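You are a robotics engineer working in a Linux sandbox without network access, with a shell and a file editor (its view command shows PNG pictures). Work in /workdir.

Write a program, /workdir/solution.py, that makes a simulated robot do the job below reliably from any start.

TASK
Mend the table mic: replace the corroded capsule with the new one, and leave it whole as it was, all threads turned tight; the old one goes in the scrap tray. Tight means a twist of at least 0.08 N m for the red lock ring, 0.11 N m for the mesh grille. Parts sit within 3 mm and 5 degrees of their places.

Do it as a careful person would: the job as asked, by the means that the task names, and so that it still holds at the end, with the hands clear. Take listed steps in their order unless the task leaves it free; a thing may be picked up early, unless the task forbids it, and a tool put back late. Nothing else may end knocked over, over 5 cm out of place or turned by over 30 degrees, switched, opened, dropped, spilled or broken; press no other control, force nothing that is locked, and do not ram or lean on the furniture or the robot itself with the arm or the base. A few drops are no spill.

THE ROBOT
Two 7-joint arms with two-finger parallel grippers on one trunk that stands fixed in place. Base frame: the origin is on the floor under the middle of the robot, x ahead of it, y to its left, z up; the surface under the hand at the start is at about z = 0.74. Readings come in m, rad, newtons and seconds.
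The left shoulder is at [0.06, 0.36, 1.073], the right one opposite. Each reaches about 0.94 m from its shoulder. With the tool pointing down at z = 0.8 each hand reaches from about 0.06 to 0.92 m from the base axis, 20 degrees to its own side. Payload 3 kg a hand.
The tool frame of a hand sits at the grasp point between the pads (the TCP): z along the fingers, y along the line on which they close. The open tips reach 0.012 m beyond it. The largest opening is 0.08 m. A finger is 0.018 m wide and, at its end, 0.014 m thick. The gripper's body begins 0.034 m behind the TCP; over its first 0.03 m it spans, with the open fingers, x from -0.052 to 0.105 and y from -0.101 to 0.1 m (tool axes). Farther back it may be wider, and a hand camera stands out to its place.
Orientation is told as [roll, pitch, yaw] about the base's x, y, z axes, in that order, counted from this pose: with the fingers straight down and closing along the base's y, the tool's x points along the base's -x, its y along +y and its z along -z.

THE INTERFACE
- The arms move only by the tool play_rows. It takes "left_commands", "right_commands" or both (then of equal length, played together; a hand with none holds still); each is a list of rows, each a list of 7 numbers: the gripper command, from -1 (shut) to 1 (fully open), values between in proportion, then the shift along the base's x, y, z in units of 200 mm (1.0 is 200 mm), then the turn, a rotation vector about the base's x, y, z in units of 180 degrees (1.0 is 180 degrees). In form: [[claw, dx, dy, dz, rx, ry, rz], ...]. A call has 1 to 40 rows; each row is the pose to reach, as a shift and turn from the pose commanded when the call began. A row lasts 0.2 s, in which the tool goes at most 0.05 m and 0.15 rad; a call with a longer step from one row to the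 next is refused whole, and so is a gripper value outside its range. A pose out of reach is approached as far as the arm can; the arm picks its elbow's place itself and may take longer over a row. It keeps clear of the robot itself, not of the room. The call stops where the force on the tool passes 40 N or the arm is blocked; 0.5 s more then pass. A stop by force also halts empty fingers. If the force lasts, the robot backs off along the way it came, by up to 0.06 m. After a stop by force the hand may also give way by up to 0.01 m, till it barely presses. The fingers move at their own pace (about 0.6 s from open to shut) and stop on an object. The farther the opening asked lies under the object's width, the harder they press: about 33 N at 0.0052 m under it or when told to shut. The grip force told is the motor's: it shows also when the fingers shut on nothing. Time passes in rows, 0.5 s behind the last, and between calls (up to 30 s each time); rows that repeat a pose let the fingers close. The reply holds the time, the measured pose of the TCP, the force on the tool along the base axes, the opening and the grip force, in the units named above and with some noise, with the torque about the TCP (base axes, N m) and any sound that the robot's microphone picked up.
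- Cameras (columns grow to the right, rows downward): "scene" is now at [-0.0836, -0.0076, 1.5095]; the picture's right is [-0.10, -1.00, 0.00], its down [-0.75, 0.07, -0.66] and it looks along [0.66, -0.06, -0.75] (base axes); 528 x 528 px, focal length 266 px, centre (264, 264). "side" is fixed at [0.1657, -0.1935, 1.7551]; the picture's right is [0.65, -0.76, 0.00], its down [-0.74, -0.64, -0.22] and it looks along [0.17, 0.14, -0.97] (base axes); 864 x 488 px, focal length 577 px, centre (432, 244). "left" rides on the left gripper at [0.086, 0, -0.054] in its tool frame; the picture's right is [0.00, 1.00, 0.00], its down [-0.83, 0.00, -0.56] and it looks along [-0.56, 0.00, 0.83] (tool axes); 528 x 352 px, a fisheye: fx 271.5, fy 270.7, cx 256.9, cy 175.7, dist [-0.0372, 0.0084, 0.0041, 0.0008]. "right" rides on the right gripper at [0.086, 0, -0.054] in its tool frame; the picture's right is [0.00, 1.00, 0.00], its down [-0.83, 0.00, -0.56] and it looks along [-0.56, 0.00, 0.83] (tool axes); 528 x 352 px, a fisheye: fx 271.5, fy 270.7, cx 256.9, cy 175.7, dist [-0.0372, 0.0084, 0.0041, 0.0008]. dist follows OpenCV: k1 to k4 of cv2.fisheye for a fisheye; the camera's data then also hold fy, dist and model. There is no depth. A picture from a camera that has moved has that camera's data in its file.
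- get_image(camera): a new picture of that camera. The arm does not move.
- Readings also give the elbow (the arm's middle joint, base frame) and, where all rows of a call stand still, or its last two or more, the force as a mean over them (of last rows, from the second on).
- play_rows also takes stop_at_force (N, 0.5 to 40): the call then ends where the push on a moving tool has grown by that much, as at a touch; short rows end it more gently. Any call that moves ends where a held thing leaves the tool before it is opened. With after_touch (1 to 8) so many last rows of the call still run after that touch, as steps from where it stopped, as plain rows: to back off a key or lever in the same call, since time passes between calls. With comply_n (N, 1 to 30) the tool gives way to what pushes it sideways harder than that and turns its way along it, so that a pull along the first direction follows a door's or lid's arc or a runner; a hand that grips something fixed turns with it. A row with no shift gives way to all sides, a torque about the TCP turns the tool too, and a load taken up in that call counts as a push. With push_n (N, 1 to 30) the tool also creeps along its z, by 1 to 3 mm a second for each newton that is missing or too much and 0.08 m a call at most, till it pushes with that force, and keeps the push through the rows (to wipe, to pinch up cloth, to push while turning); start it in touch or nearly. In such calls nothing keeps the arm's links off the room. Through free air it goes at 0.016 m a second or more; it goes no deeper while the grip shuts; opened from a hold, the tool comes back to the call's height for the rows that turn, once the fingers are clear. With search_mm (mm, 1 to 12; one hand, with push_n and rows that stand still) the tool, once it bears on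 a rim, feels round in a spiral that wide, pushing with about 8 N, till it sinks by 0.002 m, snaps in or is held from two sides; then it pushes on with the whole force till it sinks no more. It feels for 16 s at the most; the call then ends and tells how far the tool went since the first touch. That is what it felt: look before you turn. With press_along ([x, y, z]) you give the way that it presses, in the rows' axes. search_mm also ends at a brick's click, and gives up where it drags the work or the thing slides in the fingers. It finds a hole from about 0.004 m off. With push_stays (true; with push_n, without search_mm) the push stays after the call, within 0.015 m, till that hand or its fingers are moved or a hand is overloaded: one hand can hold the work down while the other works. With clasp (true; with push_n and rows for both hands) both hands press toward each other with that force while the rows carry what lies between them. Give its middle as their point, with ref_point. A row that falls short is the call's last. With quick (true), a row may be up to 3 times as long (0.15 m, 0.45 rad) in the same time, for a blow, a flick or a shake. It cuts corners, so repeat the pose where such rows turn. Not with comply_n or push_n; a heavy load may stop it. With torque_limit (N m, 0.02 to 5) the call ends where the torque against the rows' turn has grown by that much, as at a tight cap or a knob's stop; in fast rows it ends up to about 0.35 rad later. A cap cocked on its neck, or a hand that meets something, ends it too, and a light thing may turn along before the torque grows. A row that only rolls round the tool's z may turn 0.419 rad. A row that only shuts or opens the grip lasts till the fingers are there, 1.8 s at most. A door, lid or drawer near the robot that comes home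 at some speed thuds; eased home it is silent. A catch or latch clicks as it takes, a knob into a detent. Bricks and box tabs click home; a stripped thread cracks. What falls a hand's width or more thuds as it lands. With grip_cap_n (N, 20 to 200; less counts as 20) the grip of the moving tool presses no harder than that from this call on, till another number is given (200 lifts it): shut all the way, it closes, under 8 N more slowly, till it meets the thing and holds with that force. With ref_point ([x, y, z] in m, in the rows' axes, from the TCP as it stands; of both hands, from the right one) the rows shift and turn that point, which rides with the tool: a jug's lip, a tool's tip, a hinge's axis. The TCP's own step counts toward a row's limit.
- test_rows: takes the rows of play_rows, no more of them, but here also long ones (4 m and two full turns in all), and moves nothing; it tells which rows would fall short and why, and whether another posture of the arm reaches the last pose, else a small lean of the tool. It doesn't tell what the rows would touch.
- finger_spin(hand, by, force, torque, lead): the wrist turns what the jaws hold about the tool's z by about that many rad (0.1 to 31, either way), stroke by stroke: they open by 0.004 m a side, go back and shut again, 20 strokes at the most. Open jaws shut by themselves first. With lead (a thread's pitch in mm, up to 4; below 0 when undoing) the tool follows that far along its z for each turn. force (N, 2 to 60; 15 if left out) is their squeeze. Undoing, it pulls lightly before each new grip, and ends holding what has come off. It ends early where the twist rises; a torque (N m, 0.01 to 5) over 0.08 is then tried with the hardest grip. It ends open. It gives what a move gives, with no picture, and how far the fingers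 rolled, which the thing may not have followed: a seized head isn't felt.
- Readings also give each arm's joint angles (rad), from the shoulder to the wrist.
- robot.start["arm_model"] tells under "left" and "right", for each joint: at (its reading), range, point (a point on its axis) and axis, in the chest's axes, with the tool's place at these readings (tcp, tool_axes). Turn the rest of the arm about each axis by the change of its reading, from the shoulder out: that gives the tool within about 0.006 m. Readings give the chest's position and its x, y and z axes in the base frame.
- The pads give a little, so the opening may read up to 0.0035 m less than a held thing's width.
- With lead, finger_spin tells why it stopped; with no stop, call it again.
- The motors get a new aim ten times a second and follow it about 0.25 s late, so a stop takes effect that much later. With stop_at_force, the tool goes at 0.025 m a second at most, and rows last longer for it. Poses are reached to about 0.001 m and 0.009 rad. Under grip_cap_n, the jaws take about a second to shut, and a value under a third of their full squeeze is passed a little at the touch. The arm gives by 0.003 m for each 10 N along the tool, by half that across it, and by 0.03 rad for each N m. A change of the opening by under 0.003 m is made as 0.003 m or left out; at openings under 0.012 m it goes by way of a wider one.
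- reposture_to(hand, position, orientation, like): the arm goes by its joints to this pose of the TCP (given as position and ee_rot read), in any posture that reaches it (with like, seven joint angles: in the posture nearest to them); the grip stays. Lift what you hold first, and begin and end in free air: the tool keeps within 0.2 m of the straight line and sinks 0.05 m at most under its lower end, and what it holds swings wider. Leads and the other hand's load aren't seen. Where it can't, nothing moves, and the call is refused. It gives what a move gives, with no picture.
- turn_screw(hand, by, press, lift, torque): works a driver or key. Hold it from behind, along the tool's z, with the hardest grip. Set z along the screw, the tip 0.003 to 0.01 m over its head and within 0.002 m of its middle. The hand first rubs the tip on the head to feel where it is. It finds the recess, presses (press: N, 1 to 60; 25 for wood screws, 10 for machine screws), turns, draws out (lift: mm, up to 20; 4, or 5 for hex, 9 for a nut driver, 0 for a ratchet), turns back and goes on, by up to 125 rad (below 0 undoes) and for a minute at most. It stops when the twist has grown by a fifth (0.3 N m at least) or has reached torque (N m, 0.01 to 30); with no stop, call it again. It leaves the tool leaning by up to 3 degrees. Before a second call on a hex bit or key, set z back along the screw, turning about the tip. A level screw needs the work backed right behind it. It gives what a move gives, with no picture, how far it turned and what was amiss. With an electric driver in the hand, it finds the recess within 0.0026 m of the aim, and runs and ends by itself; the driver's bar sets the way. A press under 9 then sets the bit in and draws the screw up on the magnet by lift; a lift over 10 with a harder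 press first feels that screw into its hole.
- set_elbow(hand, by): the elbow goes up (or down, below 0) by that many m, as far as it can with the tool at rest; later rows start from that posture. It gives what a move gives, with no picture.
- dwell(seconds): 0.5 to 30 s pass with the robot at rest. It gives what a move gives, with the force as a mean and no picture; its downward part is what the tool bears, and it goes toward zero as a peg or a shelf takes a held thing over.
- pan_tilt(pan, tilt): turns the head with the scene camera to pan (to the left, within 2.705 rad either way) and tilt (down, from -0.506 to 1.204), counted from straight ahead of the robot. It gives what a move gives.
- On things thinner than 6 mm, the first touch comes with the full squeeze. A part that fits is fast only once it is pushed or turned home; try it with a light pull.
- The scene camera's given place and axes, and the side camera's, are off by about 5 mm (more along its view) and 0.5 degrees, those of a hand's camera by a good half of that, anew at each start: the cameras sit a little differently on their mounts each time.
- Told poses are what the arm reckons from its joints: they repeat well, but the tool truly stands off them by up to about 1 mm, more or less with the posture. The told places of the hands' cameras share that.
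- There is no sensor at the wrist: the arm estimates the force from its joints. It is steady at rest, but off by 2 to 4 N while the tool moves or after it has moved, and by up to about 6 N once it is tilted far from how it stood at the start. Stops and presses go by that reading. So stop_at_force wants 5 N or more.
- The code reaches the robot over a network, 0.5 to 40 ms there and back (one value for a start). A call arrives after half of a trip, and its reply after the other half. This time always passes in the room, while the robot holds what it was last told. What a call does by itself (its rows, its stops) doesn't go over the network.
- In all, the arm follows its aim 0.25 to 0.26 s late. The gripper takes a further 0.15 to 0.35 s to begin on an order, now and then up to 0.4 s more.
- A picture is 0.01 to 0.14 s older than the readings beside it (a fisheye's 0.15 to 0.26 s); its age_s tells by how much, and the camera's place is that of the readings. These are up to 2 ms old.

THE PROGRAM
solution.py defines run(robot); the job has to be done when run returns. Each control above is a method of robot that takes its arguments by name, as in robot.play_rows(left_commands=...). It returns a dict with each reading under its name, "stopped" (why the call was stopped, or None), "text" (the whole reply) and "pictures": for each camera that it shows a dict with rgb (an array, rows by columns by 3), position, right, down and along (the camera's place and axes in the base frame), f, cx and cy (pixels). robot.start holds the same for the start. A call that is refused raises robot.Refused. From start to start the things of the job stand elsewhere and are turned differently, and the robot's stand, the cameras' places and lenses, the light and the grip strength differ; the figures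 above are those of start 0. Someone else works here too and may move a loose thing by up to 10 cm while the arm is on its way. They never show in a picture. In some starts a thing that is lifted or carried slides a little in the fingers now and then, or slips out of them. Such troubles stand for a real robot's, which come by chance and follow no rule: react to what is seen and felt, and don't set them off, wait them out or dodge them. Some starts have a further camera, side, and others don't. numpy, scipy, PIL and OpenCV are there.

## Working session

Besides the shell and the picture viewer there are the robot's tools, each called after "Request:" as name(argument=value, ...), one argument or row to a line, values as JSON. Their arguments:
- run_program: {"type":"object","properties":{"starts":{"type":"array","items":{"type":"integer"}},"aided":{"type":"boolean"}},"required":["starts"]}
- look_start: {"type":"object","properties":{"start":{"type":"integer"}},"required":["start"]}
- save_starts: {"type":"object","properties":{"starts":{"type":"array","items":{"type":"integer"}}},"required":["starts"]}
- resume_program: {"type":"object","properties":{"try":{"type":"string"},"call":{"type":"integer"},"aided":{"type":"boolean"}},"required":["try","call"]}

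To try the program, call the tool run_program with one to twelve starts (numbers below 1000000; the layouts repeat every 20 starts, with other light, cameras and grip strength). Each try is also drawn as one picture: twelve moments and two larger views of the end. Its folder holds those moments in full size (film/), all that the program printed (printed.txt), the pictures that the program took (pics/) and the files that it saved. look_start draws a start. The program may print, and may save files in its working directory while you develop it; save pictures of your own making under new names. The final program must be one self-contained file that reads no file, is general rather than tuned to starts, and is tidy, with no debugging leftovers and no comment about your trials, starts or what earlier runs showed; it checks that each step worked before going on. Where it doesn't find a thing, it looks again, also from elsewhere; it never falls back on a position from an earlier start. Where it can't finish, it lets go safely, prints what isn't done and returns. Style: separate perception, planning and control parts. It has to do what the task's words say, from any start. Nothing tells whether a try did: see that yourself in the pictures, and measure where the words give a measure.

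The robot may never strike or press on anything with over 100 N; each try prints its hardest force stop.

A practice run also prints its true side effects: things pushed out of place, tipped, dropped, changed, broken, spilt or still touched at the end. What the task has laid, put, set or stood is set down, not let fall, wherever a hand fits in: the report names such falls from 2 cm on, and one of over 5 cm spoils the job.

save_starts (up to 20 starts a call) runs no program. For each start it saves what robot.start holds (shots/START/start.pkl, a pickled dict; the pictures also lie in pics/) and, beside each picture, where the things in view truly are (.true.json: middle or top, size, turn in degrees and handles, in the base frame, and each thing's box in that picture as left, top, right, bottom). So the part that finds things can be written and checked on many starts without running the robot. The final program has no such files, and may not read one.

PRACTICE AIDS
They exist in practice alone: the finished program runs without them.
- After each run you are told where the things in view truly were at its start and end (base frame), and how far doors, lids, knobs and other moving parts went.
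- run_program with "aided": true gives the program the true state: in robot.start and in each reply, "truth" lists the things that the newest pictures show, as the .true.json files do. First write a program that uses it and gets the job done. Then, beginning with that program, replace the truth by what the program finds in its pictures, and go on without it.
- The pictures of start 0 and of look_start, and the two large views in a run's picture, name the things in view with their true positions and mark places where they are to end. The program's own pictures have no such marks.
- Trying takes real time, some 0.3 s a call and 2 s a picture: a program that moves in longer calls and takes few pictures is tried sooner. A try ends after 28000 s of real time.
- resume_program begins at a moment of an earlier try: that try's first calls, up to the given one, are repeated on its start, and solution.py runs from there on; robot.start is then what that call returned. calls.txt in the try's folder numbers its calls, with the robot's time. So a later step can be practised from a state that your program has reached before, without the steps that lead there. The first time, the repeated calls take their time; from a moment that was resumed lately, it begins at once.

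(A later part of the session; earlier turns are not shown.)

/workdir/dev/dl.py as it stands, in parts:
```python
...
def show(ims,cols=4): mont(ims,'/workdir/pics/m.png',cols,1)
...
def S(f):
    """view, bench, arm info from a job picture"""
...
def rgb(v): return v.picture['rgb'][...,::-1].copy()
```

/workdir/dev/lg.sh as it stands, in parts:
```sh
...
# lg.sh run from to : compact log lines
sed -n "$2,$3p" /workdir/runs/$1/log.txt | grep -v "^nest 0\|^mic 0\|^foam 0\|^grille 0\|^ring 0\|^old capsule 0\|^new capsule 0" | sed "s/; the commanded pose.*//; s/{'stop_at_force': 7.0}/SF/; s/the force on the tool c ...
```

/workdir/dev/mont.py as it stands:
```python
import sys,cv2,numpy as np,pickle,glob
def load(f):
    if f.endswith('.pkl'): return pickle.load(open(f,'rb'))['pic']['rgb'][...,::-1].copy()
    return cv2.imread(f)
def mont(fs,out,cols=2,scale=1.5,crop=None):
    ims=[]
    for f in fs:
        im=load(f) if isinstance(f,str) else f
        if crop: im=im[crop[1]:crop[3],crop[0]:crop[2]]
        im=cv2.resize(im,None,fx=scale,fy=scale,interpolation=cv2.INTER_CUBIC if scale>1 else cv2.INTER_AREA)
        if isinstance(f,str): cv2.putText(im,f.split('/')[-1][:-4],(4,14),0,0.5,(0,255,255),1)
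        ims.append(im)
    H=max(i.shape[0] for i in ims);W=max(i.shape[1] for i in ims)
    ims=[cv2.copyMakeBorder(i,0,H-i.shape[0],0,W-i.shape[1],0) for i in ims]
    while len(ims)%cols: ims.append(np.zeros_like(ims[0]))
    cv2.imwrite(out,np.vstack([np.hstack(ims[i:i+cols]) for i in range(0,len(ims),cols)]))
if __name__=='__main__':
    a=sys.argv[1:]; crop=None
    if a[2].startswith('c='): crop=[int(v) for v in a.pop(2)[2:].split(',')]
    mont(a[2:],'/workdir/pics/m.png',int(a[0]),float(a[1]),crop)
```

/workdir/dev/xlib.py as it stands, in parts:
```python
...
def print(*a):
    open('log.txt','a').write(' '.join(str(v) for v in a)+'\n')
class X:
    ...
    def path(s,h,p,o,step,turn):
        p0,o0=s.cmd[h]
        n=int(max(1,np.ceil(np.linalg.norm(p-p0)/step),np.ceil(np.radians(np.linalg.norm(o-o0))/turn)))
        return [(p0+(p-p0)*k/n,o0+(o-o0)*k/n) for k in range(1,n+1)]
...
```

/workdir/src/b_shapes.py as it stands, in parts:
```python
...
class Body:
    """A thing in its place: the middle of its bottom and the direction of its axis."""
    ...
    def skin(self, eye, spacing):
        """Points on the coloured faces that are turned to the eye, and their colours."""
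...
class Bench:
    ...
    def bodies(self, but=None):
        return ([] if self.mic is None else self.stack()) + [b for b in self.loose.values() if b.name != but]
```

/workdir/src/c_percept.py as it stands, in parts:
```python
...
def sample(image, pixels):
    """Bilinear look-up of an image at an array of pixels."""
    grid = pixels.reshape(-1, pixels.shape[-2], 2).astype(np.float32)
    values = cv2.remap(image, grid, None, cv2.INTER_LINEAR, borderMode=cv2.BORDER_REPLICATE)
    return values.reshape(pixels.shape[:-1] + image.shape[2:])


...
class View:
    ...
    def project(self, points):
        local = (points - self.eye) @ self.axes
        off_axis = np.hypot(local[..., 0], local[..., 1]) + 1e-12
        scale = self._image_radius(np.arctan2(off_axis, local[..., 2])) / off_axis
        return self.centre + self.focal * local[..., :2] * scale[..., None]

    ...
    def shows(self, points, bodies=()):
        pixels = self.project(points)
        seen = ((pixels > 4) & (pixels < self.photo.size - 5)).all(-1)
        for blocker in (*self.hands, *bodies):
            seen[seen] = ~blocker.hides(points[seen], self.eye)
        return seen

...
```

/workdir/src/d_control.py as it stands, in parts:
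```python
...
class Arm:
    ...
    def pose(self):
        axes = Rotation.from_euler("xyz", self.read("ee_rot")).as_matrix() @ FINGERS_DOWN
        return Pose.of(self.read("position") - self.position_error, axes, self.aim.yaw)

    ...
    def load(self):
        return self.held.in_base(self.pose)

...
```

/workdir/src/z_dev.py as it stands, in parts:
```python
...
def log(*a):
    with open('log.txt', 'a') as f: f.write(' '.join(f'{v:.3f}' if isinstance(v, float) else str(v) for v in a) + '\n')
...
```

View /workdir/pics/m.png

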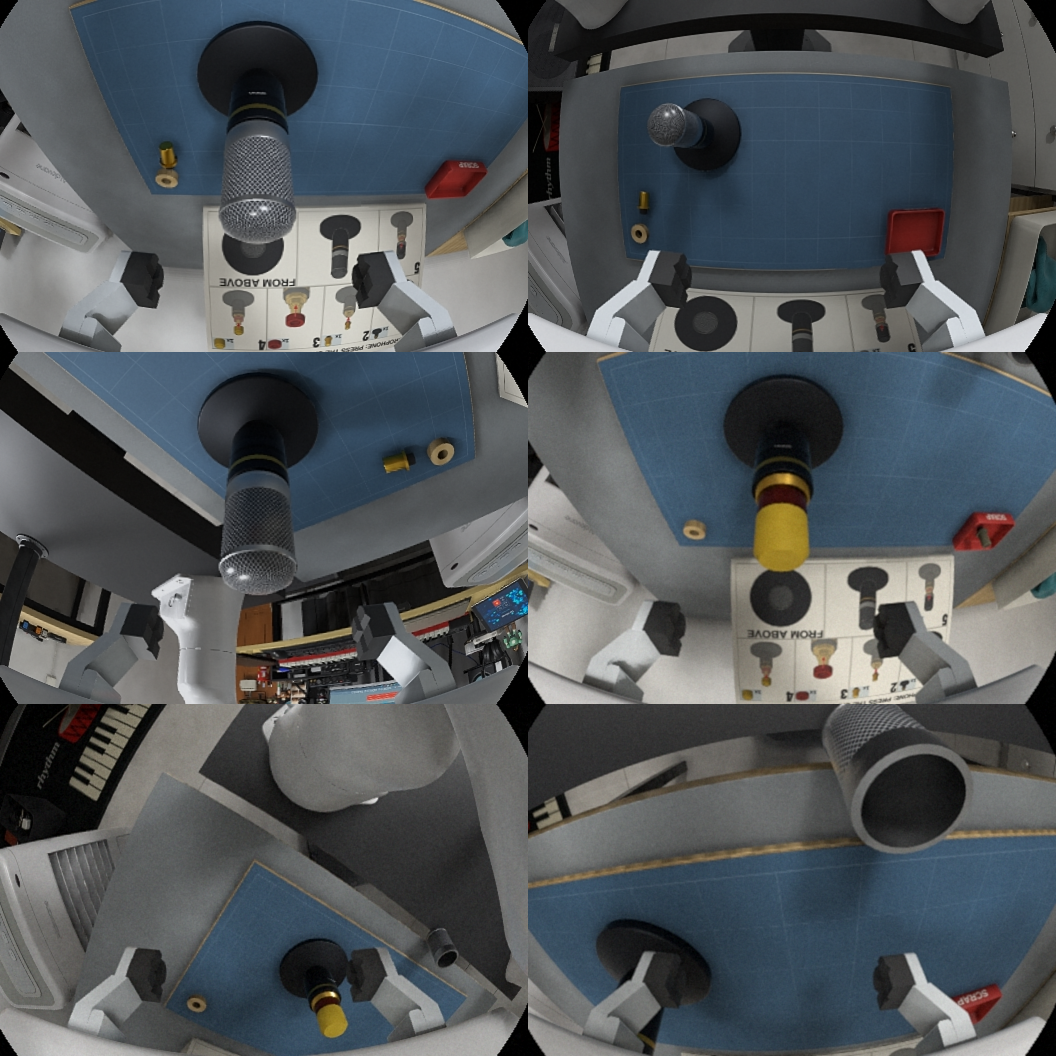

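```bash
cd /workdir; for s in 150; do echo == $s; n=$(grep -n '!!!!!' runs/021_start$s/log.txt | head -1 | cut -d: -f1); sed -n "$((n-14)),\$p" runs/021_start$s/log.txt | grep -v "^nest\|^mic\|^foam\|^grille\|^ring\|^old caps" | sed "s/; the commanded pose.*//; s/{'stop_at_force': 7.0}/SF/; s/F \[[^]]*\] Tz [^ ]*//" | cut -c1-170 | head -120; done
```

```text
== 150
===== put_on ['new capsule']
#160 259.6 l 15 [0.4218, 0.5087, 1.0931] [0.1, 0.0, -0.4]  w 0.0314 g 0.0   
#161 261.4 l 1 [0.4219, 0.5087, 1.0931] [0.1, 0.0, -0.4]  w 0.0799 g 0.1   
#163 265.1 r 16 [0.5032, -0.1347, 0.8114] [-50.6, 33.9, 0.1]  w 0.0799 g 0.1   
#164 266.8 r 1 [0.5032, -0.1346, 0.8114] [-50.6, 33.8, 0.1]  w 0.038 g 0.1   
#165 pic x029 right 
new capsule 0.505 0.748 [(0.38, [0.7, -0.7, -0.1]), (0.37, [0.7, -0.7, -0.1]), (0.1, [0.5, -0.9, -0.1]), (0.22, [0.7, -0.7, -0.1])]
new capsule 0.505 0.748 [(0.38, [0.7, -0.7, -0.1]), (0.37, [0.7, -0.7, -0.1]), (0.1, [0.5, -0.9, -0.1]), (0.22, [0.7, -0.7, -0.1])]
#167 268.5 r 3 [0.5048, -0.1368, 0.8115] [-47.2, 33.8, 0.2]  w 0.038 g 0.1   
#168 271.4 r 12 [0.4838, -0.1132, 0.7661] [-47.2, 33.8, 0.2]  w 0.038 g 0.0 SF  
#169 272.5 r 1 [0.4835, -0.1127, 0.7663] [-47.2, 33.8, 0.2]  w 0.0158 g 33.5   
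#170 274.7 r 8 [0.4836, -0.1128, 0.8915] [-47.2, 33.8, 0.1]  w 0.0158 g 33.2   
#172 277.3 r 33 [0.4496, -0.0788, 0.9539] [4.0, 4.3, 0.2]  w 0.0 g 25.5  ['heard: thud', 'stopped in row 11 (right hand): the held thing left the tool
!!!!! the new capsule slipped out of the fingers
#173 278.5 r 1 [0.4494, -0.079, 0.9539] [3.9, 4.3, 0.2]  w 0.0149 g 0.1   
#175 282.2 r 16 [0.4197, -0.5106, 1.0936] [-0.1, 0.0, 0.1]  w 0.0149 g 0.1   
#176 283.4 r 1 [0.4197, -0.5105, 1.0936] [-0.1, 0.0, 0.1]  w 0.0799 g 0.0   
===== search ['new capsule']
#178 287.6 l 18 [0.3317, 0.0032, 0.9087] [0.1, -20.0, -0.3]  w 0.0799 g 0.0   
#179 pic x030 left 
      T new capsule [0.551, -0.086, 0.76] yaw 68.0 tilt 98
on mic new capsule 0.129 0.333 -3.044 [-0.04   0.003 -1.044]
#181 292.9 l 20 [0.3934, 0.0342, 0.9089] [-125.9, -20.0, -0.2]  w 0.0799 g 0.0   
#182 pic x031 left 
on mic new capsule 0.116 0.236 -0.383 [-0.059  0.004  1.117]
#184 297.9 l 21 [0.4089, 0.1259, 1.019] [0.2, 19.9, 0.0]  w 0.0799 g 0.0   
#185 pic x032 left 
#187 300.6 l 8 [0.2775, 0.1268, 1.0185] [0.2, 19.9, 0.0]  w 0.0799 g 0.1   
#188 pic x033 left 
#190 303.5 l 11 [0.2773, -0.1399, 1.0191] [0.2, 19.9, -0.1]  w 0.0799 g 0.0   
#191 pic x034 left 
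#193 306.9 l 14 [0.54, 0.1268, 1.0191] [0.0, 20.1, -0.2]  w 0.0799 g 0.1   
#194 pic x035 left 
new capsule 0.263 0.679 [(0.17, [1.0, -0.1, -0.1]), (0.1, [0.0, 0.0, 1.0]), (0.18, [1.0, -0.2, -0.1]), (0.09, [-0.0, 1.0, -0.1])]
===== put_on ['new capsule']
#195 test_rows every row is in reach cpu 1.0
#196 311.5 l 15 [0.4217, 0.5089, 1.0939] [0.0, 0.2, -0.1]  w 0.0799 g 0.1   
#198 315.7 r 18 [0.5543, -0.0867, 0.8182] [2.9, 0.0, 0.2]  w 0.0799 g 0.1   
#199 317.0 r 1 [0.5542, -0.0868, 0.8182] [2.9, 0.0, 0.2]  w 0.0399 g 0.0   
#200 pic x036 right 
new capsule 0.448 0.780 [(0.35, [1.0, -0.2, -0.1]), (0.34, [1.0, -0.2, -0.1]), (0.35, [1.0, -0.2, -0.1]), (0.23, [1.0, -0.1, -0.1])]
new capsule 0.448 0.780 [(0.35, [1.0, -0.2, -0.1]), (0.34, [1.0, -0.2, -0.1]), (0.35, [1.0, -0.2, -0.1]), (0.23, [1.0, -0.1, -0.1])]
#202 318.8 r 3 [0.5555, -0.0874, 0.8182] [0.6, 0.0, 0.2]  w 0.0399 g 0.0   
#203 321.8 r 12 [0.5556, -0.0875, 0.7629] [0.5, 0.0, -0.3]  w 0.0399 g 0.1 SF  
#204 322.9 r 1 [0.5557, -0.0875, 0.7629] [0.5, 0.0, -0.3]  w 0.0158 g 33.2   
#205 325.0 r 8 [0.5559, -0.0871, 0.888] [0.5, 0.1, -0.3]  w 0.0158 g 32.9   
#207 329.2 r 16 [0.3254, 0.1458, 0.889] [89.8, -0.1, -0.1]  w 0.0158 g 32.9   
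#208 pic x037 right 
      T new capsule [0.326, 0.139, 0.886] yaw 176.0 tilt 97
#209 test_rows every row is in reach cpu 1.3
#210 331.6 r 3 [0.3255, 0.1458, 0.889] [89.8, -0.1, -0.1]  w 0.0158 g 33.3   
#211 333.4 r 6 [0.3247, 0.1453, 0.7804] [90.3, 0.1, 0.0]  w 0.0158 g 33.1   
#212 336.4 r 15 [0.3252, 0.1457, 0.7628] [90.2, 0.1, 0.0]  w 0.0158 g 33.0 SF ["stopped in row 12 (right hand): the force on the tool changed by as much as was asked
#213 337.7 r 8 [0.3252, 0.1457, 0.7628] [90.2, 0.1, 0.0]  w 0.0158 g 33.0 SF ["stopped in row 4 (right hand): the force on the tool changed by as much as was asked
#214 339.0 r 1 [0.3252, 0.1457, 0.7628] [90.2, 0.1, 0.0]  w 0.0307 g 0.1   
#215 340.7 r 6 [0.325, 0.1451, 0.8173] [90.2, 0.1, 0.0]  w 0.0307 g 0.1   
#216 pic x038 right 
      T new capsule [0.326, 0.139, 0.76] yaw 176.0 tilt 98
new capsule 0.419 0.789 [(0.33, [0.0, 1.0, -0.1]), (0.09, [-0.1, 1.0, -0.1]), (0.3, [0.0, 1.0, -0.1]), (0.04, [-1.0, -0.0, -0.1])]
#218 344.3 r 13 [0.324, 0.1798, 0.8116] [88.6, 33.8, -0.4]  w 0.0307 g 0.2   
#219 345.2 r 1 [0.3243, 0.1798, 0.8117] [88.9, 33.8, 0.0]  w 0.0376 g 0.1   
#220 pic x039 right 
new capsule 0.409 0.711 [(0.27, [0.0, 1.0, -0.1]), (0.28, [0.0, 1.0, -0.1]), (0.29, [0.0, 1.0, -0.1]), (0.08, [0.1, -1.0, -0.1])]
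new capsule 0.409 0.711 [(0.27, [0.0, 1.0, -0.1]), (0.28, [0.0, 1.0, -0.1]), (0.29, [0.0, 1.0, -0.1]), (0.08, [0.1, -1.0, -0.1])]
#222 347.1 r 3 [0.3241, 0.1805, 0.8117] [89.4, 33.8, 0.0]  w 0.0376 g 0.1   
#223 349.8 r 11 [0.3238, 0.1493, 0.7662] [89.4, 33.9, -0.1]  w 0.0376 g 0.0 SF  
#224 351.0 r 1 [0.3238, 0.1502, 0.7664] [89.7, 33.9, -0.1]  w 0.0158 g 33.3   
#225 352.9 r 8 [0.3236, 0.15, 0.8843] [89.8, 33.7, 0.0]  w 0.0 g 25.3  ['stopped in row 8 (right hand): the held thing left the tool
!!!!! the new capsule slipped out of the fingers
#226 353.8 r 1 [0.3237, 0.15, 0.8843] [89.7, 33.7, 0.0]  w 0.0149 g 0.1   
#228 359.2 r 24 [0.4195, -0.5103, 1.0929] [0.0, -0.2, 0.1]  w 0.0149 g 0.0   
#229 360.5 r 1 [0.4195, -0.5102, 1.0929] [0.0, -0.2, 0.1]  w 0.0799 g 0.1   
===== search ['new capsule']
#231 364.7 l 18 [0.3314, 0.0035, 0.9091] [0.3, -19.7, -0.3]  w 0.0799 g 0.1   
#232 pic x040 left 
      T new capsule [0.325, 0.156, 0.767] yaw 153.0 tilt 180
on mic new capsule 0.134 0.352 -2.977 [-0.048 -0.107 -0.977]
#234 370.1 l 20 [0.3936, 0.0342, 0.9088] [-126.0, -19.9, -0.1]  w 0.0799 g 0.1   
#235 pic x041 left 
on mic new capsule 0.117 0.264 -0.305 [ 0.099 -0.137  1.195]
#237 375.1 l 21 [0.4088, 0.1264, 1.0198] [-0.1, 19.9, -0.3]  w 0.0799 g 0.0   
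#238 pic x042 left 
new capsule 0.700 0.958 [(0.67, [0.0, 0.0, -1.0]), (0.25, [0.0, 0.0, 1.0]), (0.06, [0.2, -1.0, -0.1]), (0.03, [0.3, -1.0, -0.1])]
===== put_on ['new capsule']
#240 379.2 l 14 [0.4218, 0.509, 1.093] [0.2, 0.1, 0.1]  w 0.0799 g 0.0   
#242 384.4 r 23 [0.3238, 0.157, 0.8267] [0.1, 0.0, -0.1]  w 0.0799 g 0.1   
#243 386.0 r 1 [0.3238, 0.157, 0.8267] [0.1, 0.0, 0.0]  w 0.038 g 0.0   
#244 pic x043 right 
new capsule 0.343 0.710 [(0.24, [0.0, 0.0, -1.0])]
new capsule 0.343 0.710 [(0.24, [0.0, 0.0, -1.0])]
#246 387.8 r 3 [0.3239, 0.1558, 0.8267] [0.1, -0.1, 0.0]  w 0.038 g 0.0   
#247 390.6 r 11 [0.3238, 0.1559, 0.7722] [0.1, -0.1, 0.0]  w 0.038 g 0.0 SF  
#248 391.7 r 1 [0.3238, 0.1562, 0.7722] [0.1, -0.1, 0.0]  w 0.0215 g 33.0   
#249 392.9 r 1 [0.3238, 0.1562, 0.7722] [0.1, -0.1, 0.0]  w 0.0376 g 0.1   
!!!!! the fingers did not close on the new capsule
#250 393.8 r 1 [0.3238, 0.1562, 0.7722] [0.1, -0.1, 0.0]  w 0.0525 g 0.0   
#252 399.6 r 26 [0.4203, -0.5103, 1.093] [0.1, -0.1, -0.1]  w 0.0525 g 0.1   
#253 400.7 r 1 [0.4204, -0.5103, 1.0931] [0.1, -0.1, -0.1]  w 0.0795 g 0.1   
===== put_on ['new capsule']
#255 405.9 r 23 [0.3232, 0.1559, 0.8265] [-0.1, 0.1, 0.2]  w 0.0795 g 0.1   
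#256 407.6 r 1 [0.3233, 0.1558, 0.8265] [-0.1, 0.1, 0.1]  w 0.0373 g 0.0   
#257 pic x044 right 
new capsule 0.351 0.661 [(0.23, [0.0, 0.0, -1.0])]
new capsule 0.351 0.661 [(0.23, [0.0, 0.0, -1.0])]
#259 409.3 r 3 [0.324, 0.1559, 0.8266] [-0.1, 0.1, 0.1]  w 0.0373 g 0.0   
#260 412.1 r 11 [0.3232, 0.156, 0.7718] [-0.1, 0.1, 0.1]  w 0.0373 g 0.0 SF  
#261 413.2 r 1 [0.3232, 0.156, 0.7718] [-0.1, 0.1, 0.1]  w 0.0215 g 33.0   
#262 414.3 r 1 [0.3232, 0.156, 0.7718] [-0.1, 0.1, 0.1]  w 0.0376 g 0.1   
!!!!! the fingers did not close on the new capsule
#263 415.5 r 1 [0.3232, 0.156, 0.7718] [-0.1, 0.1, 0.1]  w 0.0525 g 0.0   
#265 421.3 r 26 [0.4203, -0.5099, 1.0934] [0.2, 0.0, 0.0]  w 0.0525 g 0.0   
#266 422.4 r 1 [0.4203, -0.5099, 1.0934] [0.2, 0.0, 0.0]  w 0.0795 g 0.1   
===== put_on ['new capsule']
#268 427.7 r 23 [0.3237, 0.1559, 0.8268] [-0.1, 0.0, -0.1]  w 0.0795 g 0.1   
#269 429.0 r 1 [0.3238, 0.1558, 0.8268] [-0.2, 0.0, 0.0]  w 0.0373 g 0.2   
#270 pic x045 right 
new capsule 0.348 0.645 [(0.22, [0.0, 0.0, -1.0])]
new capsule 0.348 0.645 [(0.22, [0.0, 0.0, -1.0])]
#272 430.6 r 3 [0.3238, 0.1558, 0.8268] [-0.2, 0.0, 0.0]  w 0.0373 g 0.0   
#273 433.5 r 11 [0.3241, 0.156, 0.7717] [-0.1, 0.0, 0.0]  w 0.0373 g 0.0 SF  
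```

```bash
cd /workdir; cat > dev/l2.sh <<'EOF'
#!/bin/bash
# l2.sh run k before after : lines round the k-th setback
n=$(grep -n '!!!!!' /workdir/runs/$1/log.txt | sed -n "$2p" | cut -d: -f1)
sed -n "$((n-$3)),$((n+$4))p" /workdir/runs/$1/log.txt | grep -v "^nest\|^mic" | sed "s/; the commanded pose.*//; s/{'stop_at_force': 7.0}/SF/; s/F \[[^]]*\] Tz [^ ]*//; s/(left hand)://; s/(right hand)://; s/the force on the tool changed by as much as was asked/force/" | cut -c1-${5:-150}
EOF
chmod +x dev/l2.sh; dev/l2.sh 021_start151 1 8 32; echo; dev/l2.sh 021_start157 1 6 40
```

```text
old capsule 0.520 0.758 [(0.39, [-0.0, -0.0, 1.0]), (0.39, [0.0, 0.0, 1.0]), (0.15, [1.0, -0.0, -0.1]), (0.13, [1.0, -0.1, -0.1])]
===== put_on ['new capsule']
#154 247.5 l 16 [0.5914, 0.0391, 0.8107] [18.5, 33.9, 0.0]  w 0.0312 g 0.2   
#155 248.5 l 1 [0.5913, 0.0392, 0.8107] [18.5, 33.9, 0.0]  w 0.0372 g 0.0   
#156 pic x029 left 
new capsule 0.317 0.500 [(0.16, [0.1, 1.0, -0.1]), (0.1, [-0.1, 1.0, -0.1]), (0.1, [-0.3, 0.9, -0.1]), (0.15, [0.0, 0.0, 1.0])]
new capsule 0.317 0.500 [(0.16, [0.1, 1.0, -0.1]), (0.1, [-0.1, 1.0, -0.1]), (0.1, [-0.3, 0.9, -0.1]), (0.15, [0.0, 0.0, 1.0])]
!!!!! the new capsule is no longer where it was
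#157 250.1 l 1 [0.5913, 0.0392, 0.8107] [18.5, 33.9, 0.0]  w 0.0522 g 0.0   
#159 254.8 l 21 [0.4187, 0.511, 1.0933] [0.0, 0.0, 0.2]  w 0.0522 g 0.0   
#160 256.0 l 1 [0.4187, 0.511, 1.0933] [0.0, 0.0, 0.2]  w 0.08 g 0.1   
===== search ['new capsule']
#162 260.2 l 18 [0.4315, 0.0062, 0.9078] [-0.1, -20.0, 0.0]  w 0.08 g 0.0   
#163 pic x030 left 
grille 0.359 0.685 [(0.25, [0.0, 0.0, 1.0]), (0.23, [0.0, 0.0, 1.0]), (0.18, [-0.7, -0.7, -0.0]), (0.13, [-0.5, -0.9, 0.0])]
ring 0.652 0.922 [(0.6, [-0.0, -0.0, 1.0]), (0.6, [0.0, 0.0, 1.0]), (0.38, [0.0, 0.0, -1.0]), (0.13, [0.0, 0.0, 1.0])]
on mic new capsule 0.167 0.445 -2.884 [-0.116 -0.039 -0.884]
#165 265.6 l 20 [0.4923, 0.0375, 0.9075] [-125.9, -19.9, 0.2]  w 0.08 g 0.0   
#166 pic x031 left 
on mic new capsule 0.148 0.194 44.274 [-0.041  0.016  0.774]
#168 270.6 l 21 [0.5039, 0.1223, 1.018] [-0.1, 20.0, 0.1]  w 0.08 g 0.0   
#169 pic x032 left 
grille 0.500 0.855 [(0.42, [0.0, 0.0, 1.0]), (0.43, [0.0, 0.0, 1.0]), (0.1, [1.0, -0.2, -0.0]), (0.09, [-0.8, 0.6, -0.0])]
ring 0.643 0.946 [(0.59, [-0.0, -0.0, 1.0]), (0.61, [0.0, 0.0, 1.0]), (0.34, [0.0, 0.0, -1.0]), (0.16, [0.9, 0.4, -0.0])]
new capsule 0.367 0.756 [(0.28, [-0.8, 0.6, -0.1]), (0.23, [-0.9, 0.4, -0.1]), (0.2, [-0.3, 1.0, -0.1]), (0.17, [-0.1, 1.0, -0.1])]
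===== put_on ['new capsule']
!!!!! no pose for the next step is within reach
#171 274.9 l 15 [0.4181, 0.5106, 1.0937] [-0.1, 0.3, -0.2]  w 0.08 g 0.0   
===== put_on ['new capsule']
!!!!! no pose for the next step is within reach
===== put_on ['new capsule']
!!!!! no pose for the next step is within reach
===== put_on ['new capsule']
!!!!! no pose for the next step is within reach
===== put_on ['new capsule']
!!!!! no pose for the next step is within reach

#200 331.6 l 1 [0.4193, 0.5083, 1.094] [0.1, 0.1, 0.0]  w 0.08 g 0.0   
#202 337.3 r 26 [0.4292, 0.2684, 0.8177] [26.4, -12.0, 0.1]  w 0.0798 g 0.3   
#203 338.9 r 1 [0.4292, 0.2684, 0.8178] [26.4, -12.0, 0.1]  w 0.053 g 0.1   
#204 pic x036 right 
foam 0.762 1.000 [(0.76, [0.0, 0.0, 1.0]), (0.76, [0.0, 0.0, 1.0]), (0.08, [0.3, -1.0, 0.0]), (0.09, [-0.6, 0.8, -0.0])]
new capsule 0.097 0.000 [(0.0, [-0.4, 0.9, -0.1])]
!!!!! the new capsule is no longer where it was
#205 340.6 r 1 [0.4292, 0.2684, 0.8178] [26.4, -12.0, 0.1]  w 0.0678 g 0.0   
#207 346.7 r 28 [0.4197, -0.5104, 1.093] [-0.1, -0.1, 0.1]  w 0.0678 g 0.1   
#208 347.7 r 1 [0.4197, -0.5104, 1.093] [-0.1, -0.1, 0.1]  w 0.0798 g 0.0   
===== search ['new capsule']
#210 352.2 l 20 [0.3314, -0.0961, 0.909] [0.3, -19.8, -0.2]  w 0.08 g 0.1   
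#211 pic x037 left 
grille 0.464 0.719 [(0.33, [0.0, 0.0, 1.0]), (0.33, [0.0, 0.0, 1.0]), (0.15, [-0.8, -0.6, -0.0]), (0.24, [-0.7, -0.7, -0.0])]
ring 0.706 1.000 [(0.71, [0.0, 0.0, 1.0]), (0.71, [0.0, 0.0, 1.0]), (0.46, [0.0, 0.0, -1.0]), (0.07, [-0.9, -0.4, 0.0])]
on mic new capsule 0.122 0.355 -3.050 [-0.052 -0.035 -1.05 ]
#212 test_rows every row is in reach cpu 1.0
#213 357.8 l 20 [0.3942, -0.0646, 0.9089] [-126.2, -20.1, 0.2]  w 0.08 g 0.1   
#214 pic x038 left 
on mic new capsule 0.200 0.236 28.459 [-0.224  0.199 -0.541]
#216 362.8 l 21 [0.4051, 0.0218, 1.0192] [-0.2, 20.0, -0.2]  w 0.08 g 0.0   
#217 pic x039 left 
grille 0.487 0.807 [(0.39, [0.0, 0.0, 1.0]), (0.39, [0.0, 0.0, 1.0]), (0.1, [-1.0, 0.0, 0.0]), (0.1, [-1.0, -0.2, -0.0])]
ring 0.663 0.966 [(0.64, [0.0, 0.0, 1.0]), (0.63, [0.0, 0.0, 1.0]), (0.34, [0.0, 0.0, -1.0]), (0.19, [-1.0, -0.0, 0.0])]
new capsule 0.373 0.725 [(0.27, [-0.0, -1.0, -0.1]), (0.25, [0.1, -1.0, -0.1]), (0.13, [0.0, 0.0, 1.0]), (0.15, [-0.2, -1.0, -0.1])]
===== put_on ['new capsule']
#219 367.4 l 17 [0.3188, 0.1806, 0.8147] [-90.5, 28.2, 0.1]  w 0.08 g 0.1   
#220 369.1 l 1 [0.3188, 0.1806, 0.8148] [-90.5, 28.1, 0.1]  w 0.0378 g 0.1   
#221 pic x040 left 
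foam 0.818 1.000 [(0.82, [0.0, 0.0, 1.0]), (0.82, [0.0, 0.0, 1.0]), (0.31, [-1.0, -0.2, -0.0]), (0.32, [-0.9, -0.5, -0.0])]
new capsule 0.249 0.541 [(0.0, [0.7, 0.7, -0.1]), (0.13, [0.8, 0.6, -0.1]), (0.0, [-0.4, 0.9, -0.1]), (0.0, [-0.3, 0.9, -0.1])]
new capsule 0.249 0.541 [(0.0, [0.7, 0.7, -0.1]), (0.13, [0.8, 0.6, -0.1]), (0.0, [-0.4, 0.9, -0.1]), (0.0, [-0.3, 0.9, -0.1])]
#222 test_rows every row is in reach cpu 1.1
#223 373.5 l 14 [0.4273, 0.2756, 0.8188] [-55.6, 0.0, 0.0]  w 0.0378 g 0.1   
#224 374.6 l 1 [0.4272, 0.2757, 0.8188] [-55.6, 0.0, 0.0]  w 0.0526 g 0.1   
#225 pic x041 left 
new capsule 0.480 0.755 [(0.36, [0.0, -1.0, -0.1]), (0.36, [0.0, -1.0, -0.1]), (0.05, [0.8, 0.5, -0.1]), (0.22, [0.2, -1.0, -0.1])]
#227 378.8 l 15 [0.4196, 0.5081, 1.0944] [0.3, -0.1, -0.1]  w 0.0526 g 0.0   
#228 379.9 l 1 [0.4197, 0.5081, 1.0944] [0.3, -0.1, -0.1]  w 0.0797 g 0.0   
#230 385.5 r 25 [0.3216, 0.2167, 0.8168] [0.2, -0.1, 0.1]  w 0.0798 g 0.0   
#231 386.6 r 1 [0.3216, 0.2167, 0.8169] [0.2, -0.1, 0.1]  w 0.053 g 0.1   
#232 pic x042 right 
grille 0.414 0.885 [(0.37, [0.0, 0.0, 1.0]), (0.07, [0.1, -1.0, 0.0]), (0.18, [-0.7, 0.7, 0.0]), (0.05, [-0.1, -1.0, 0.0])]
```

```bash
cd /workdir; dev/l2.sh 021_start157 1 52 0 130 | grep -v "^grille\|^ring\|^foam"; grep "T new\|=====\|!!!" runs/021_start157/log.txt | tail -32; grep "T new" runs/021_start151/log.txt; python3 - <<'EOF'
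import sys; sys.path.insert(0,'/workdir/dev')
from dl import *
ims=[rgb(S(f)[0]) for f in ('021_start151/x029','021_start151/x032','021_start157/x036','021_start157/x040')]
show(ims,2)
EOF
```

```text
#164 271.9 l 1 [0.5265, 0.2346, 0.7804] [0.1, -0.1, 0.1]  w 0.0314 g 0.0   
#165 273.6 l 6 [0.5252, 0.2347, 0.8354] [0.1, -0.1, 0.1]  w 0.0314 g 0.1   
#166 pic x031 left 
      T corroded capsule [0.527, 0.235, 0.771] yaw -82.0 tilt 0
old capsule 0.597 0.904 [(0.54, [0.0, 0.0, 1.0]), (0.53, [0.0, 0.0, 1.0]), (0.14, [1.0, 0.0, -0.1]), (0.16, [1.0, 0.1, -0.1])]
===== put_on ['new capsule']
#168 277.9 l 16 [0.4195, 0.5084, 1.0938] [0.0, 0.1, 0.0]  w 0.0314 g 0.0   
#169 279.2 l 1 [0.4196, 0.5083, 1.0938] [0.4, 0.1, 0.0]  w 0.0798 g 0.0   
#171 284.2 r 22 [0.5155, -0.1599, 0.8108] [130.1, 34.1, 0.2]  w 0.08 g 0.1   
#172 285.5 r 1 [0.5154, -0.1599, 0.8109] [130.1, 34.1, 0.2]  w 0.047 g 0.0   
#173 pic x032 right 
new capsule 0.395 0.596 [(0.22, [-0.8, -0.6, -0.1]), (0.13, [0.0, 0.0, -1.0]), (0.24, [-0.7, -0.7, -0.1]), (0.11, [0.0, 0.0, 1.0])
new capsule 0.395 0.596 [(0.22, [-0.8, -0.6, -0.1]), (0.13, [0.0, 0.0, -1.0]), (0.24, [-0.7, -0.7, -0.1]), (0.11, [0.0, 0.0, 1.0])
#174 test_rows every row is in reach cpu 1.2
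#175 287.8 r 3 [0.5137, -0.1592, 0.8111] [131.1, 34.1, 0.2]  w 0.047 g 0.1   
#176 291.0 r 12 [0.5337, -0.1819, 0.7668] [131.1, 34.1, 0.2]  w 0.047 g 0.1 SF ["stopped in row 12  force
#177 291.9 r 2 [0.5338, -0.1819, 0.7667] [131.2, 34.0, 0.3]  w 0.047 g 0.2 SF  
#178 293.7 r 1 [0.5337, -0.1822, 0.7669] [131.2, 34.1, 0.2]  w 0.0349 g 27.2   
#179 295.8 r 8 [0.534, -0.1831, 0.8924] [131.0, 33.9, -0.2]  w 0.0349 g 28.1   
#181 299.9 r 16 [0.321, 0.2181, 0.8935] [-179.8, 33.7, -0.1]  w 0.0349 g 27.3   
#182 pic x033 right 
      T new capsule [0.322, 0.218, 0.889] yaw 9.0 tilt 89
#183 test_rows every row is in reach cpu 1.1
#184 302.2 r 3 [0.3209, 0.2181, 0.8934] [-179.8, 34.2, 0.0]  w 0.0349 g 28.2   
#185 303.9 r 6 [0.3206, 0.2181, 0.7849] [-179.8, 34.2, 0.0]  w 0.0349 g 27.6   
#186 306.8 r 15 [0.3204, 0.2182, 0.7648] [-179.8, 34.2, 0.0]  w 0.0349 g 27.7 SF ["stopped in row 12  force
#187 308.0 r 7 [0.3204, 0.2181, 0.7648] [179.9, 33.9, -0.1]  w 0.0349 g 27.9 SF ["stopped in row 4  force
#188 309.2 r 1 [0.3204, 0.2181, 0.7647] [179.9, 33.9, -0.1]  w 0.0499 g 0.0   
#189 310.9 r 6 [0.2902, 0.2178, 0.8108] [179.9, 33.9, -0.1]  w 0.0499 g 0.0   
#190 pic x034 right 
      T new capsule [0.322, 0.217, 0.76] yaw -40.0 tilt 98
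new capsule 0.484 0.567 [(0.24, [0.0, -1.0, -0.0]), (0.27, [0.0, -1.0, -0.1]), (0.14, [-0.1, -1.0, -0.1]), (0.08, [0.0, 0.0, 1.0])
#192 317.7 r 30 [0.4198, -0.5104, 1.0926] [-0.1, 0.0, 0.1]  w 0.0499 g 0.1   
#193 318.8 r 1 [0.4198, -0.5104, 1.0926] [-0.1, 0.1, 0.1]  w 0.0798 g 0.1   
#195 322.8 l 17 [0.3212, 0.181, 0.8143] [-89.1, 27.9, 0.2]  w 0.0798 g 0.2   
#196 324.4 l 1 [0.3211, 0.1811, 0.8143] [-89.1, 27.9, 0.2]  w 0.0379 g 0.0   
#197 pic x035 left 
new capsule 0.661 0.615 [(0.36, [-0.3, 0.9, -0.1]), (0.41, [-0.4, 0.9, -0.1]), (0.3, [0.0, -1.0, -0.1]), (0.16, [-1.0, -0.2, -0.1]
new capsule 0.661 0.615 [(0.0, [-0.4, 0.9, -0.1]), (0.36, [-0.3, 0.9, -0.1]), (0.41, [-0.4, 0.9, -0.1]), (0.16, [-1.0, -0.2, -0.1]
#198 test_rows every row is in reach cpu 1.2
#199 330.0 l 19 [0.4193, 0.5083, 1.094] [0.1, 0.1, 0.0]  w 0.0379 g 0.1   
#200 331.6 l 1 [0.4193, 0.5083, 1.094] [0.1, 0.1, 0.0]  w 0.08 g 0.0   
#202 337.3 r 26 [0.4292, 0.2684, 0.8177] [26.4, -12.0, 0.1]  w 0.0798 g 0.3   
#203 338.9 r 1 [0.4292, 0.2684, 0.8178] [26.4, -12.0, 0.1]  w 0.053 g 0.1   
#204 pic x036 right 
new capsule 0.097 0.000 [(0.0, [-0.4, 0.9, -0.1])]
!!!!! the new capsule is no longer where it was
===== take_off ['old capsule']
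===== put_on ['new capsule']
      T new capsule [0.322, 0.218, 0.889] yaw 9.0 tilt 89
      T new capsule [0.322, 0.217, 0.76] yaw -40.0 tilt 98
!!!!! the new capsule is no longer where it was
===== search ['new capsule']
===== put_on ['new capsule']
      T new capsule [0.323, 0.219, 0.886] yaw -46.0 tilt 100
      T new capsule [0.322, 0.219, 0.76] yaw -41.0 tilt 98
!!!!! the new capsule is no longer where it was
===== search ['new capsule']
===== put_on ['new capsule']
!!!!! the new capsule is no longer where it was
===== search ['new capsule']
===== put_on ['new capsule']
!!!!! the fingers did not close on the new capsule
===== put_on ['new capsule']
!!!!! the new capsule is no longer where it was
===== search ['new capsule']
===== put_on ['new capsule']
      T new capsule [0.37, -0.098, 0.882] yaw 21.0 tilt 0
      T new capsule [0.37, -0.096, 0.882] yaw 21.0 tilt 0
      T new capsule [0.371, -0.095, 0.862] yaw 21.0 tilt 0
===== press_capsule []
===== put_on ['ring']
      T new capsule [0.371, -0.095, 0.86] yaw 21.0 tilt 0
===== tighten ['ring']
===== put_on ['foam']
===== put_on ['grille']
===== tighten ['grille']
===== check []
      T new capsule [0.372, -0.097, 0.86] yaw 19.0 tilt 0
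      T new capsule [0.632, -0.15, 0.76] yaw 146.0 tilt 98
```

View /workdir/pics/m.png

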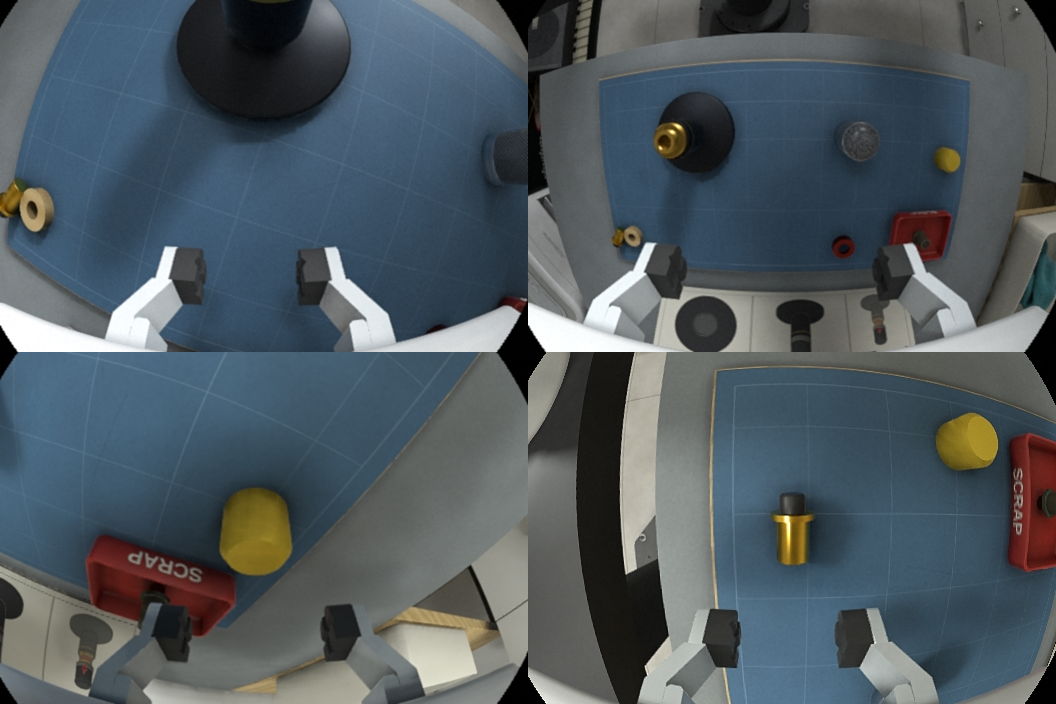

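```bash
cd /workdir; python3 - <<'EOF'
import sys; sys.path.insert(0,'/workdir/dev')
from dl import *
for run in ('021_start151','021_start157','021_start144','021_start153'):
    last={}
    for f in sorted(glob.glob(f'/workdir/runs/{run}/x*.pkl')):
        d=pickle.load(open(f,'rb')); st=d['state']
        if not st: continue
        for k,(b,a) in st['loose'].items():
            m=Body(k,b,a).middle
            if k not in last or np.linalg.norm(last[k]-m)>0.012: print(run[-3:],os.path.basename(f)[:4],k,(m*1000).round(),a.round(1)); last[k]=m
EOF
dev/l2.sh 021_start153 1 10 6; echo; dev/l2.sh 021_start152 1 16 3 170
```

```text
151 x002 new capsule [ 632. -153.  759.] [-0.8  0.6 -0.1]
151 x002 nest [ 631. -122.  754.] [0. 0. 1.]
151 x016 grille [478. 210. 783.] [0. 0. 1.]
151 x018 new capsule [554.  26. 759.] [ 0.9  0.3 -0.1]
151 x020 foam [504. 363. 764.] [-0. -0.  1.]
151 x024 ring [637. 210. 755.] [-0. -0.  1.]
151 x028 old capsule [626. 331. 770.] [-0. -0.  1.]
157 x002 nest [ 530. -223.  754.] [0. 0. 1.]
157 x016 new capsule [ 534. -180.  759.] [-0.8 -0.6 -0.1]
157 x019 grille [403.  88. 783.] [-0. -0.  1.]
157 x021 new capsule [ 456. -117.  759.] [ 0.9 -0.3 -0.1]
157 x023 foam [430. 270. 764.] [ 0. -0.  1.]
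157 x027 new capsule [ 535. -183.  759.] [-0.8 -0.6 -0.1]
157 x027 ring [511.  11. 755.] [ 0. -0.  1.]
157 x031 old capsule [526. 236. 770.] [0. 0. 1.]
157 x034 new capsule [321. 218. 760.] [-0. -1. -0.]
157 x036 new capsule [439. 274. 759.] [-0.4  0.9 -0.1]
157 x040 new capsule [319. 218. 759.] [-0.  -1.  -0.1]
157 x041 new capsule [428. 277. 759.] [ 0.8  0.6 -0.1]
157 x042 new capsule [322. 217. 759.] [ 0.  -1.  -0.1]
157 x046 new capsule [439. 273. 759.] [-0.4  0.9 -0.1]
157 x050 new capsule [320. 219. 759.] [-0.  -1.  -0.1]
157 x055 new capsule [431. 269. 759.] [-0.5  0.9 -0.1]
157 x060 new capsule [320. 219. 759.] [-0.  -1.  -0.1]
157 x074 grille [409. 107. 771.] [-0.4 -0.9 -0. ]
157 x075 grille [404.  87. 783.] [0. 0. 1.]
144 x002 new capsule [ 605. -254.  760.] [-0.7 -0.7 -0.1]
144 x002 nest [ 630. -273.  754.] [0. 0. 1.]
144 x016 grille [418.  64. 784.] [-0.  0.  1.]
144 x020 foam [607.  39. 764.] [-0. -0.  1.]
144 x024 ring [499. 219. 756.] [0. 0. 1.]
144 x028 old capsule [622. 186. 771.] [ 0. -0.  1.]
144 x031 new capsule [ 418. -270.  761.] [-0.5 -0.9 -0. ]
153 x002 new capsule [ 451. -145.  759.] [-0.4 -0.9 -0.1]
153 x002 nest [ 477. -122.  754.] [0. 0. 1.]
153 x016 grille [452. 134. 784.] [ 0. -0.  1.]
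153 x020 foam [372. 263. 765.] [-0.  0.  1.]
153 x024 ring [371. 365. 756.] [ 0. -0.  1.]
153 x028 old capsule [469. 333. 771.] [ 0. -0.  1.]
153 x050 grille [386. 223. 771.] [ 1.  0. -0.]
153 x054 grille [386. 203. 784.] [0. 0. 1.]
===== put_on ['grille']
#295 466.9 l 10 [0.4523, 0.1337, 0.851] [-0.2, -0.1, 0.2]  w 0.0479 g 0.0   
#296 467.8 l 1 [0.4523, 0.1337, 0.851] [-0.2, -0.1, 0.2]  w 0.0597 g 0.2   
#297 pic x049 left 
      T mesh grille [0.388, 0.202, 0.783] yaw -36.0 tilt 0
grille 0.327 0.520 [(0.1, [-0.8, 0.6, -0.0]), (0.17, [1.0, 0.0, -0.0]), (0.12, [1.0, -0.2, -0.0]), (0.09, [-0.8, -0.6, 0.0])]
old capsule 0.463 0.833 [(0.38, [0.0, -0.0, 1.0]), (0.39, [0.0, 0.0, 1.0]), (0.14, [0.0, 0.0, -1.0]), (0.14, [0.5, 0.8, -0.1])]
grille 0.327 0.520 [(0.17, [1.0, 0.0, -0.0]), (0.1, [-0.8, 0.6, -0.0]), (0.17, [1.0, 0.0, -0.0]), (0.12, [1.0, -0.2, -0.0])]
#299 472.0 l 12 [0.3989, 0.223, 0.8293] [0.6, -0.2, -0.2]  w 0.0597 g 0.2  ['stopped in row 12  the force on the tool passed its limit at 40 N (the re
!!!!! the left hand was stopped in row 12  the force on the tool passed its limit at 40 N (the readings are from after the stop)
#300 473.1 l 1 [0.3989, 0.2228, 0.8293] [0.6, -0.2, -0.1]  w 0.0746 g 0.0   
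#302 477.5 l 17 [0.4215, 0.5103, 1.0922] [0.1, -0.1, 0.0]  w 0.0746 g 0.1   
#303 478.4 l 1 [0.4215, 0.5102, 1.0922] [0.1, -0.1, 0.0]  w 0.0795 g 0.2   
===== put_on ['grille']
#305 482.5 l 15 [0.3983, 0.2228, 0.8257] [0.8, -0.2, 0.2]  w 0.0795 g 0.1   
#306 483.7 l 1 [0.3987, 0.2219, 0.8275] [0.8, -0.2, -0.4]  w 0.0601 g 2.2   

#77 pic x017 left 
new capsule 0.439 0.825 [(0.36, [-0.8, 0.6, -0.1]), (0.36, [-0.8, 0.6, -0.1]), (0.16, [0.0, 0.0, 1.0]), (0.35, [-0.8, 0.6, -0.1])]
grille 0.357 0.742 [(0.26, [0.0, 0.0, 1.0]), (0.26, [0.0, 0.0, 1.0]), (0.14, [0.1, 1.0, 0.0]), (0.13, [-0.2, -1.0, 0.0])]
on mic foam 0.873 0.971 0.452 [-0.242 -0.132  0.452]
#78 123.3 l 1 [0.4691, -0.0447, 0.9353] [-0.1, 0.0, 0.2]  w 0.0481 g 0.0   cpu 1.0
#79 124.2 l 2 [0.469, -0.045, 0.9131] [0.0, 0.1, 0.2]  w 0.0481 g 0.1   
#80 126.1 l 7 [0.4694, -0.045, 0.8778] [-0.1, 0.0, 0.2]  w 0.0481 g 0.0 SF  
#81 127.2 l 1 [0.4694, -0.0449, 0.8778] [-0.1, 0.0, 0.2]  w 0.0326 g 11.4   
#82 128.1 l 2 [0.4695, -0.0449, 0.8778] [0.0, 0.0, 0.2]  w 0.0326 g 12.1   
#83 130.0 l 7 [0.4693, -0.0447, 0.8861] [-0.1, 0.0, 0.2]  w 0.0326 g 11.0   
#84 pic x018 left 
      T yellow foam liner [0.47, -0.045, 0.882] yaw -89.0 tilt 0
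lifted 0.496 [-0.75  0.    3.  ]
#85 131.4 l 4 [0.4696, -0.045, 0.8781] [0.0, 0.0, 0.2]  w 0.0326 g 11.6   
!!!!! the foam does not come off
#86 132.5 l 1 [0.4696, -0.045, 0.8781] [-0.1, 0.0, 0.2]  w 0.0477 g 0.1   
#88 137.4 l 22 [0.4189, 0.5085, 1.0941] [-0.1, 0.0, 0.0]  w 0.0477 g 0.1   
#89 138.7 l 1 [0.4189, 0.5085, 1.0941] [-0.1, 0.0, 0.0]  w 0.0795 g 0.2   
```

```bash
cd /workdir; cat > dev/ds.py <<'EOF'
"""dataset of job pictures with carried-forward truth"""
import sys; sys.path.insert(0,'/workdir/dev')
from dl import *
NAMES={'new capsule':'new capsule','corroded capsule':'old capsule','mesh grille':'grille','yellow foam liner':'foam','red lock ring':'ring'}
def dataset(*pats):
    out=[]
    for p in pats:
        for run in sorted(glob.glob('/workdir/runs/'+p+'*')):
            for f in sorted(glob.glob(run+'/x*.pkl')):
                if 'scene' in f: continue
                d=pickle.load(open(f,'rb')); st=d['state']
                if not st or st['mic'] is None or not all(a['cam'].any() for a in st['arms'].values()): continue
                out.append(f[len('/workdir/runs/'):-4])
    return out
def truths(v):
    return {NAMES[t['name']]:(np.array(t['centre']),t['tilt']) for t in v.truth or [] if t['name'] in NAMES and 'centre' in t}
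EOF
cat > /tmp/c1.py <<'EOF'
import sys; sys.path.insert(0,'/workdir/dev')
from ds import *
import collections
R=collections.defaultdict(list)
for f in dataset('020_','021_'):
    v,B=S(f); tr=truths(v)
    im=v.photo.image
    for name in ('foam','new capsule'):
        if name in tr and name in B.loose and np.linalg.norm(B.loose[name].middle-tr[name][0])<0.005:
            b=B.loose[name]; P,c=b.skin(v.eye,0.002); P=P[c=='gold']; P=P[v.shows(P,B.bodies())]
            if len(P)>30:
                px=sample(im,v.project(P)); r,g,bl=px.T; ok=(r-bl)/(r+bl+12)>0.3
                if ok.sum()>15: R[f[:12],f[-4:],name].append([np.median(((r-g)/(r+g))[ok]),np.median(((r-bl)/(r+bl+12))[ok])])
for run,side in sorted({k[:2] for k in R}):
    print(run,side,*[f"{n} "+(str(np.percentile(np.array(R[run,side,n])[:,0],[0,50,100]).round(3)) if R[run,side,n] else '-') for n in ('foam','new capsule')])
EOF
python3 /tmp/c1.py
```

```text
020_start120 ight foam [0.08 0.08 0.09] new capsule [0.11 0.12 0.14]
020_start120 left foam [0.07 0.08 0.09] new capsule [0.09 0.13 0.14]
020_start121 ight foam [0.08 0.09 0.09] new capsule [0.12 0.16 0.19]
020_start121 left foam [0.08 0.09 0.09] new capsule [0.09 0.1  0.12]
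020_start123 ight foam [0.06 0.08 0.09] new capsule [0.13 0.13 0.14]
020_start123 left foam [0.02 0.09 0.1 ] new capsule [0.1  0.12 0.12]
020_start126 ight foam [0.08 0.09 0.1 ] new capsule [0.1  0.12 0.14]
020_start126 left foam [0.07 0.08 0.09] new capsule -
020_start129 ight foam [0.08 0.08 0.16] new capsule [0.11 0.12 0.14]
020_start129 left foam [0.07 0.08 0.1 ] new capsule [0.08 0.09 0.11]
020_start135 ight foam [0.07 0.08 0.1 ] new capsule [0.15 0.15 0.23]
020_start135 left foam [0.09 0.09 0.1 ] new capsule [0.09 0.14 0.15]
021_start142 ight foam [0.06 0.07 0.07] new capsule -
021_start142 left foam [0.02 0.07 0.09] new capsule -
021_start144 ight foam [0.06 0.07 0.07] new capsule [0.11 0.11 0.26]
021_start144 left foam [0.07 0.08 0.09] new capsule [0.06 0.11 0.13]
021_start145 ight foam [0.07 0.08 0.09] new capsule [0.22 0.22 0.22]
021_start145 left foam [0.05 0.08 0.09] new capsule [0.12 0.12 0.14]
021_start147 ight foam [0.06 0.07 0.12] new capsule [0.14 0.16 0.2 ]
021_start147 left foam [0.06 0.07 0.1 ] new capsule [0.1  0.13 0.14]
021_start148 ight foam [0.07 0.07 0.07] new capsule [0.22 0.22 0.22]
021_start148 left foam [0.05 0.07 0.09] new capsule [0.09 0.14 0.15]
021_start150 ight foam [0.08 0.09 0.09] new capsule [0.12 0.16 0.22]
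021_start150 left foam [0.07 0.08 0.1 ] new capsule [0.09 0.12 0.13]
021_start151 left foam [0.07 0.08 0.1 ] new capsule -
021_start152 ight foam [0.06 0.07 0.08] new capsule [0.21 0.21 0.21]
021_start152 left foam [0.07 0.08 0.09] new capsule [0.05 0.13 0.14]
021_start153 ight foam [0.07 0.08 0.09] new capsule -
021_start153 left foam [0.06 0.1  0.11] new capsule [0.1  0.11 0.13]
021_start154 ight foam [0.04 0.06 0.08] new capsule [0.11 0.11 0.11]
021_start154 left foam [0.05 0.07 0.09] new capsule [0.22 0.22 0.22]
021_start156 left foam - new capsule [0.1  0.11 0.14]
021_start157 ight foam [0.04 0.08 0.09] new capsule [0.07 0.1  0.22]
021_start157 left foam [0.07 0.09 0.2 ] new capsule [0.06 0.17 0.25]
```

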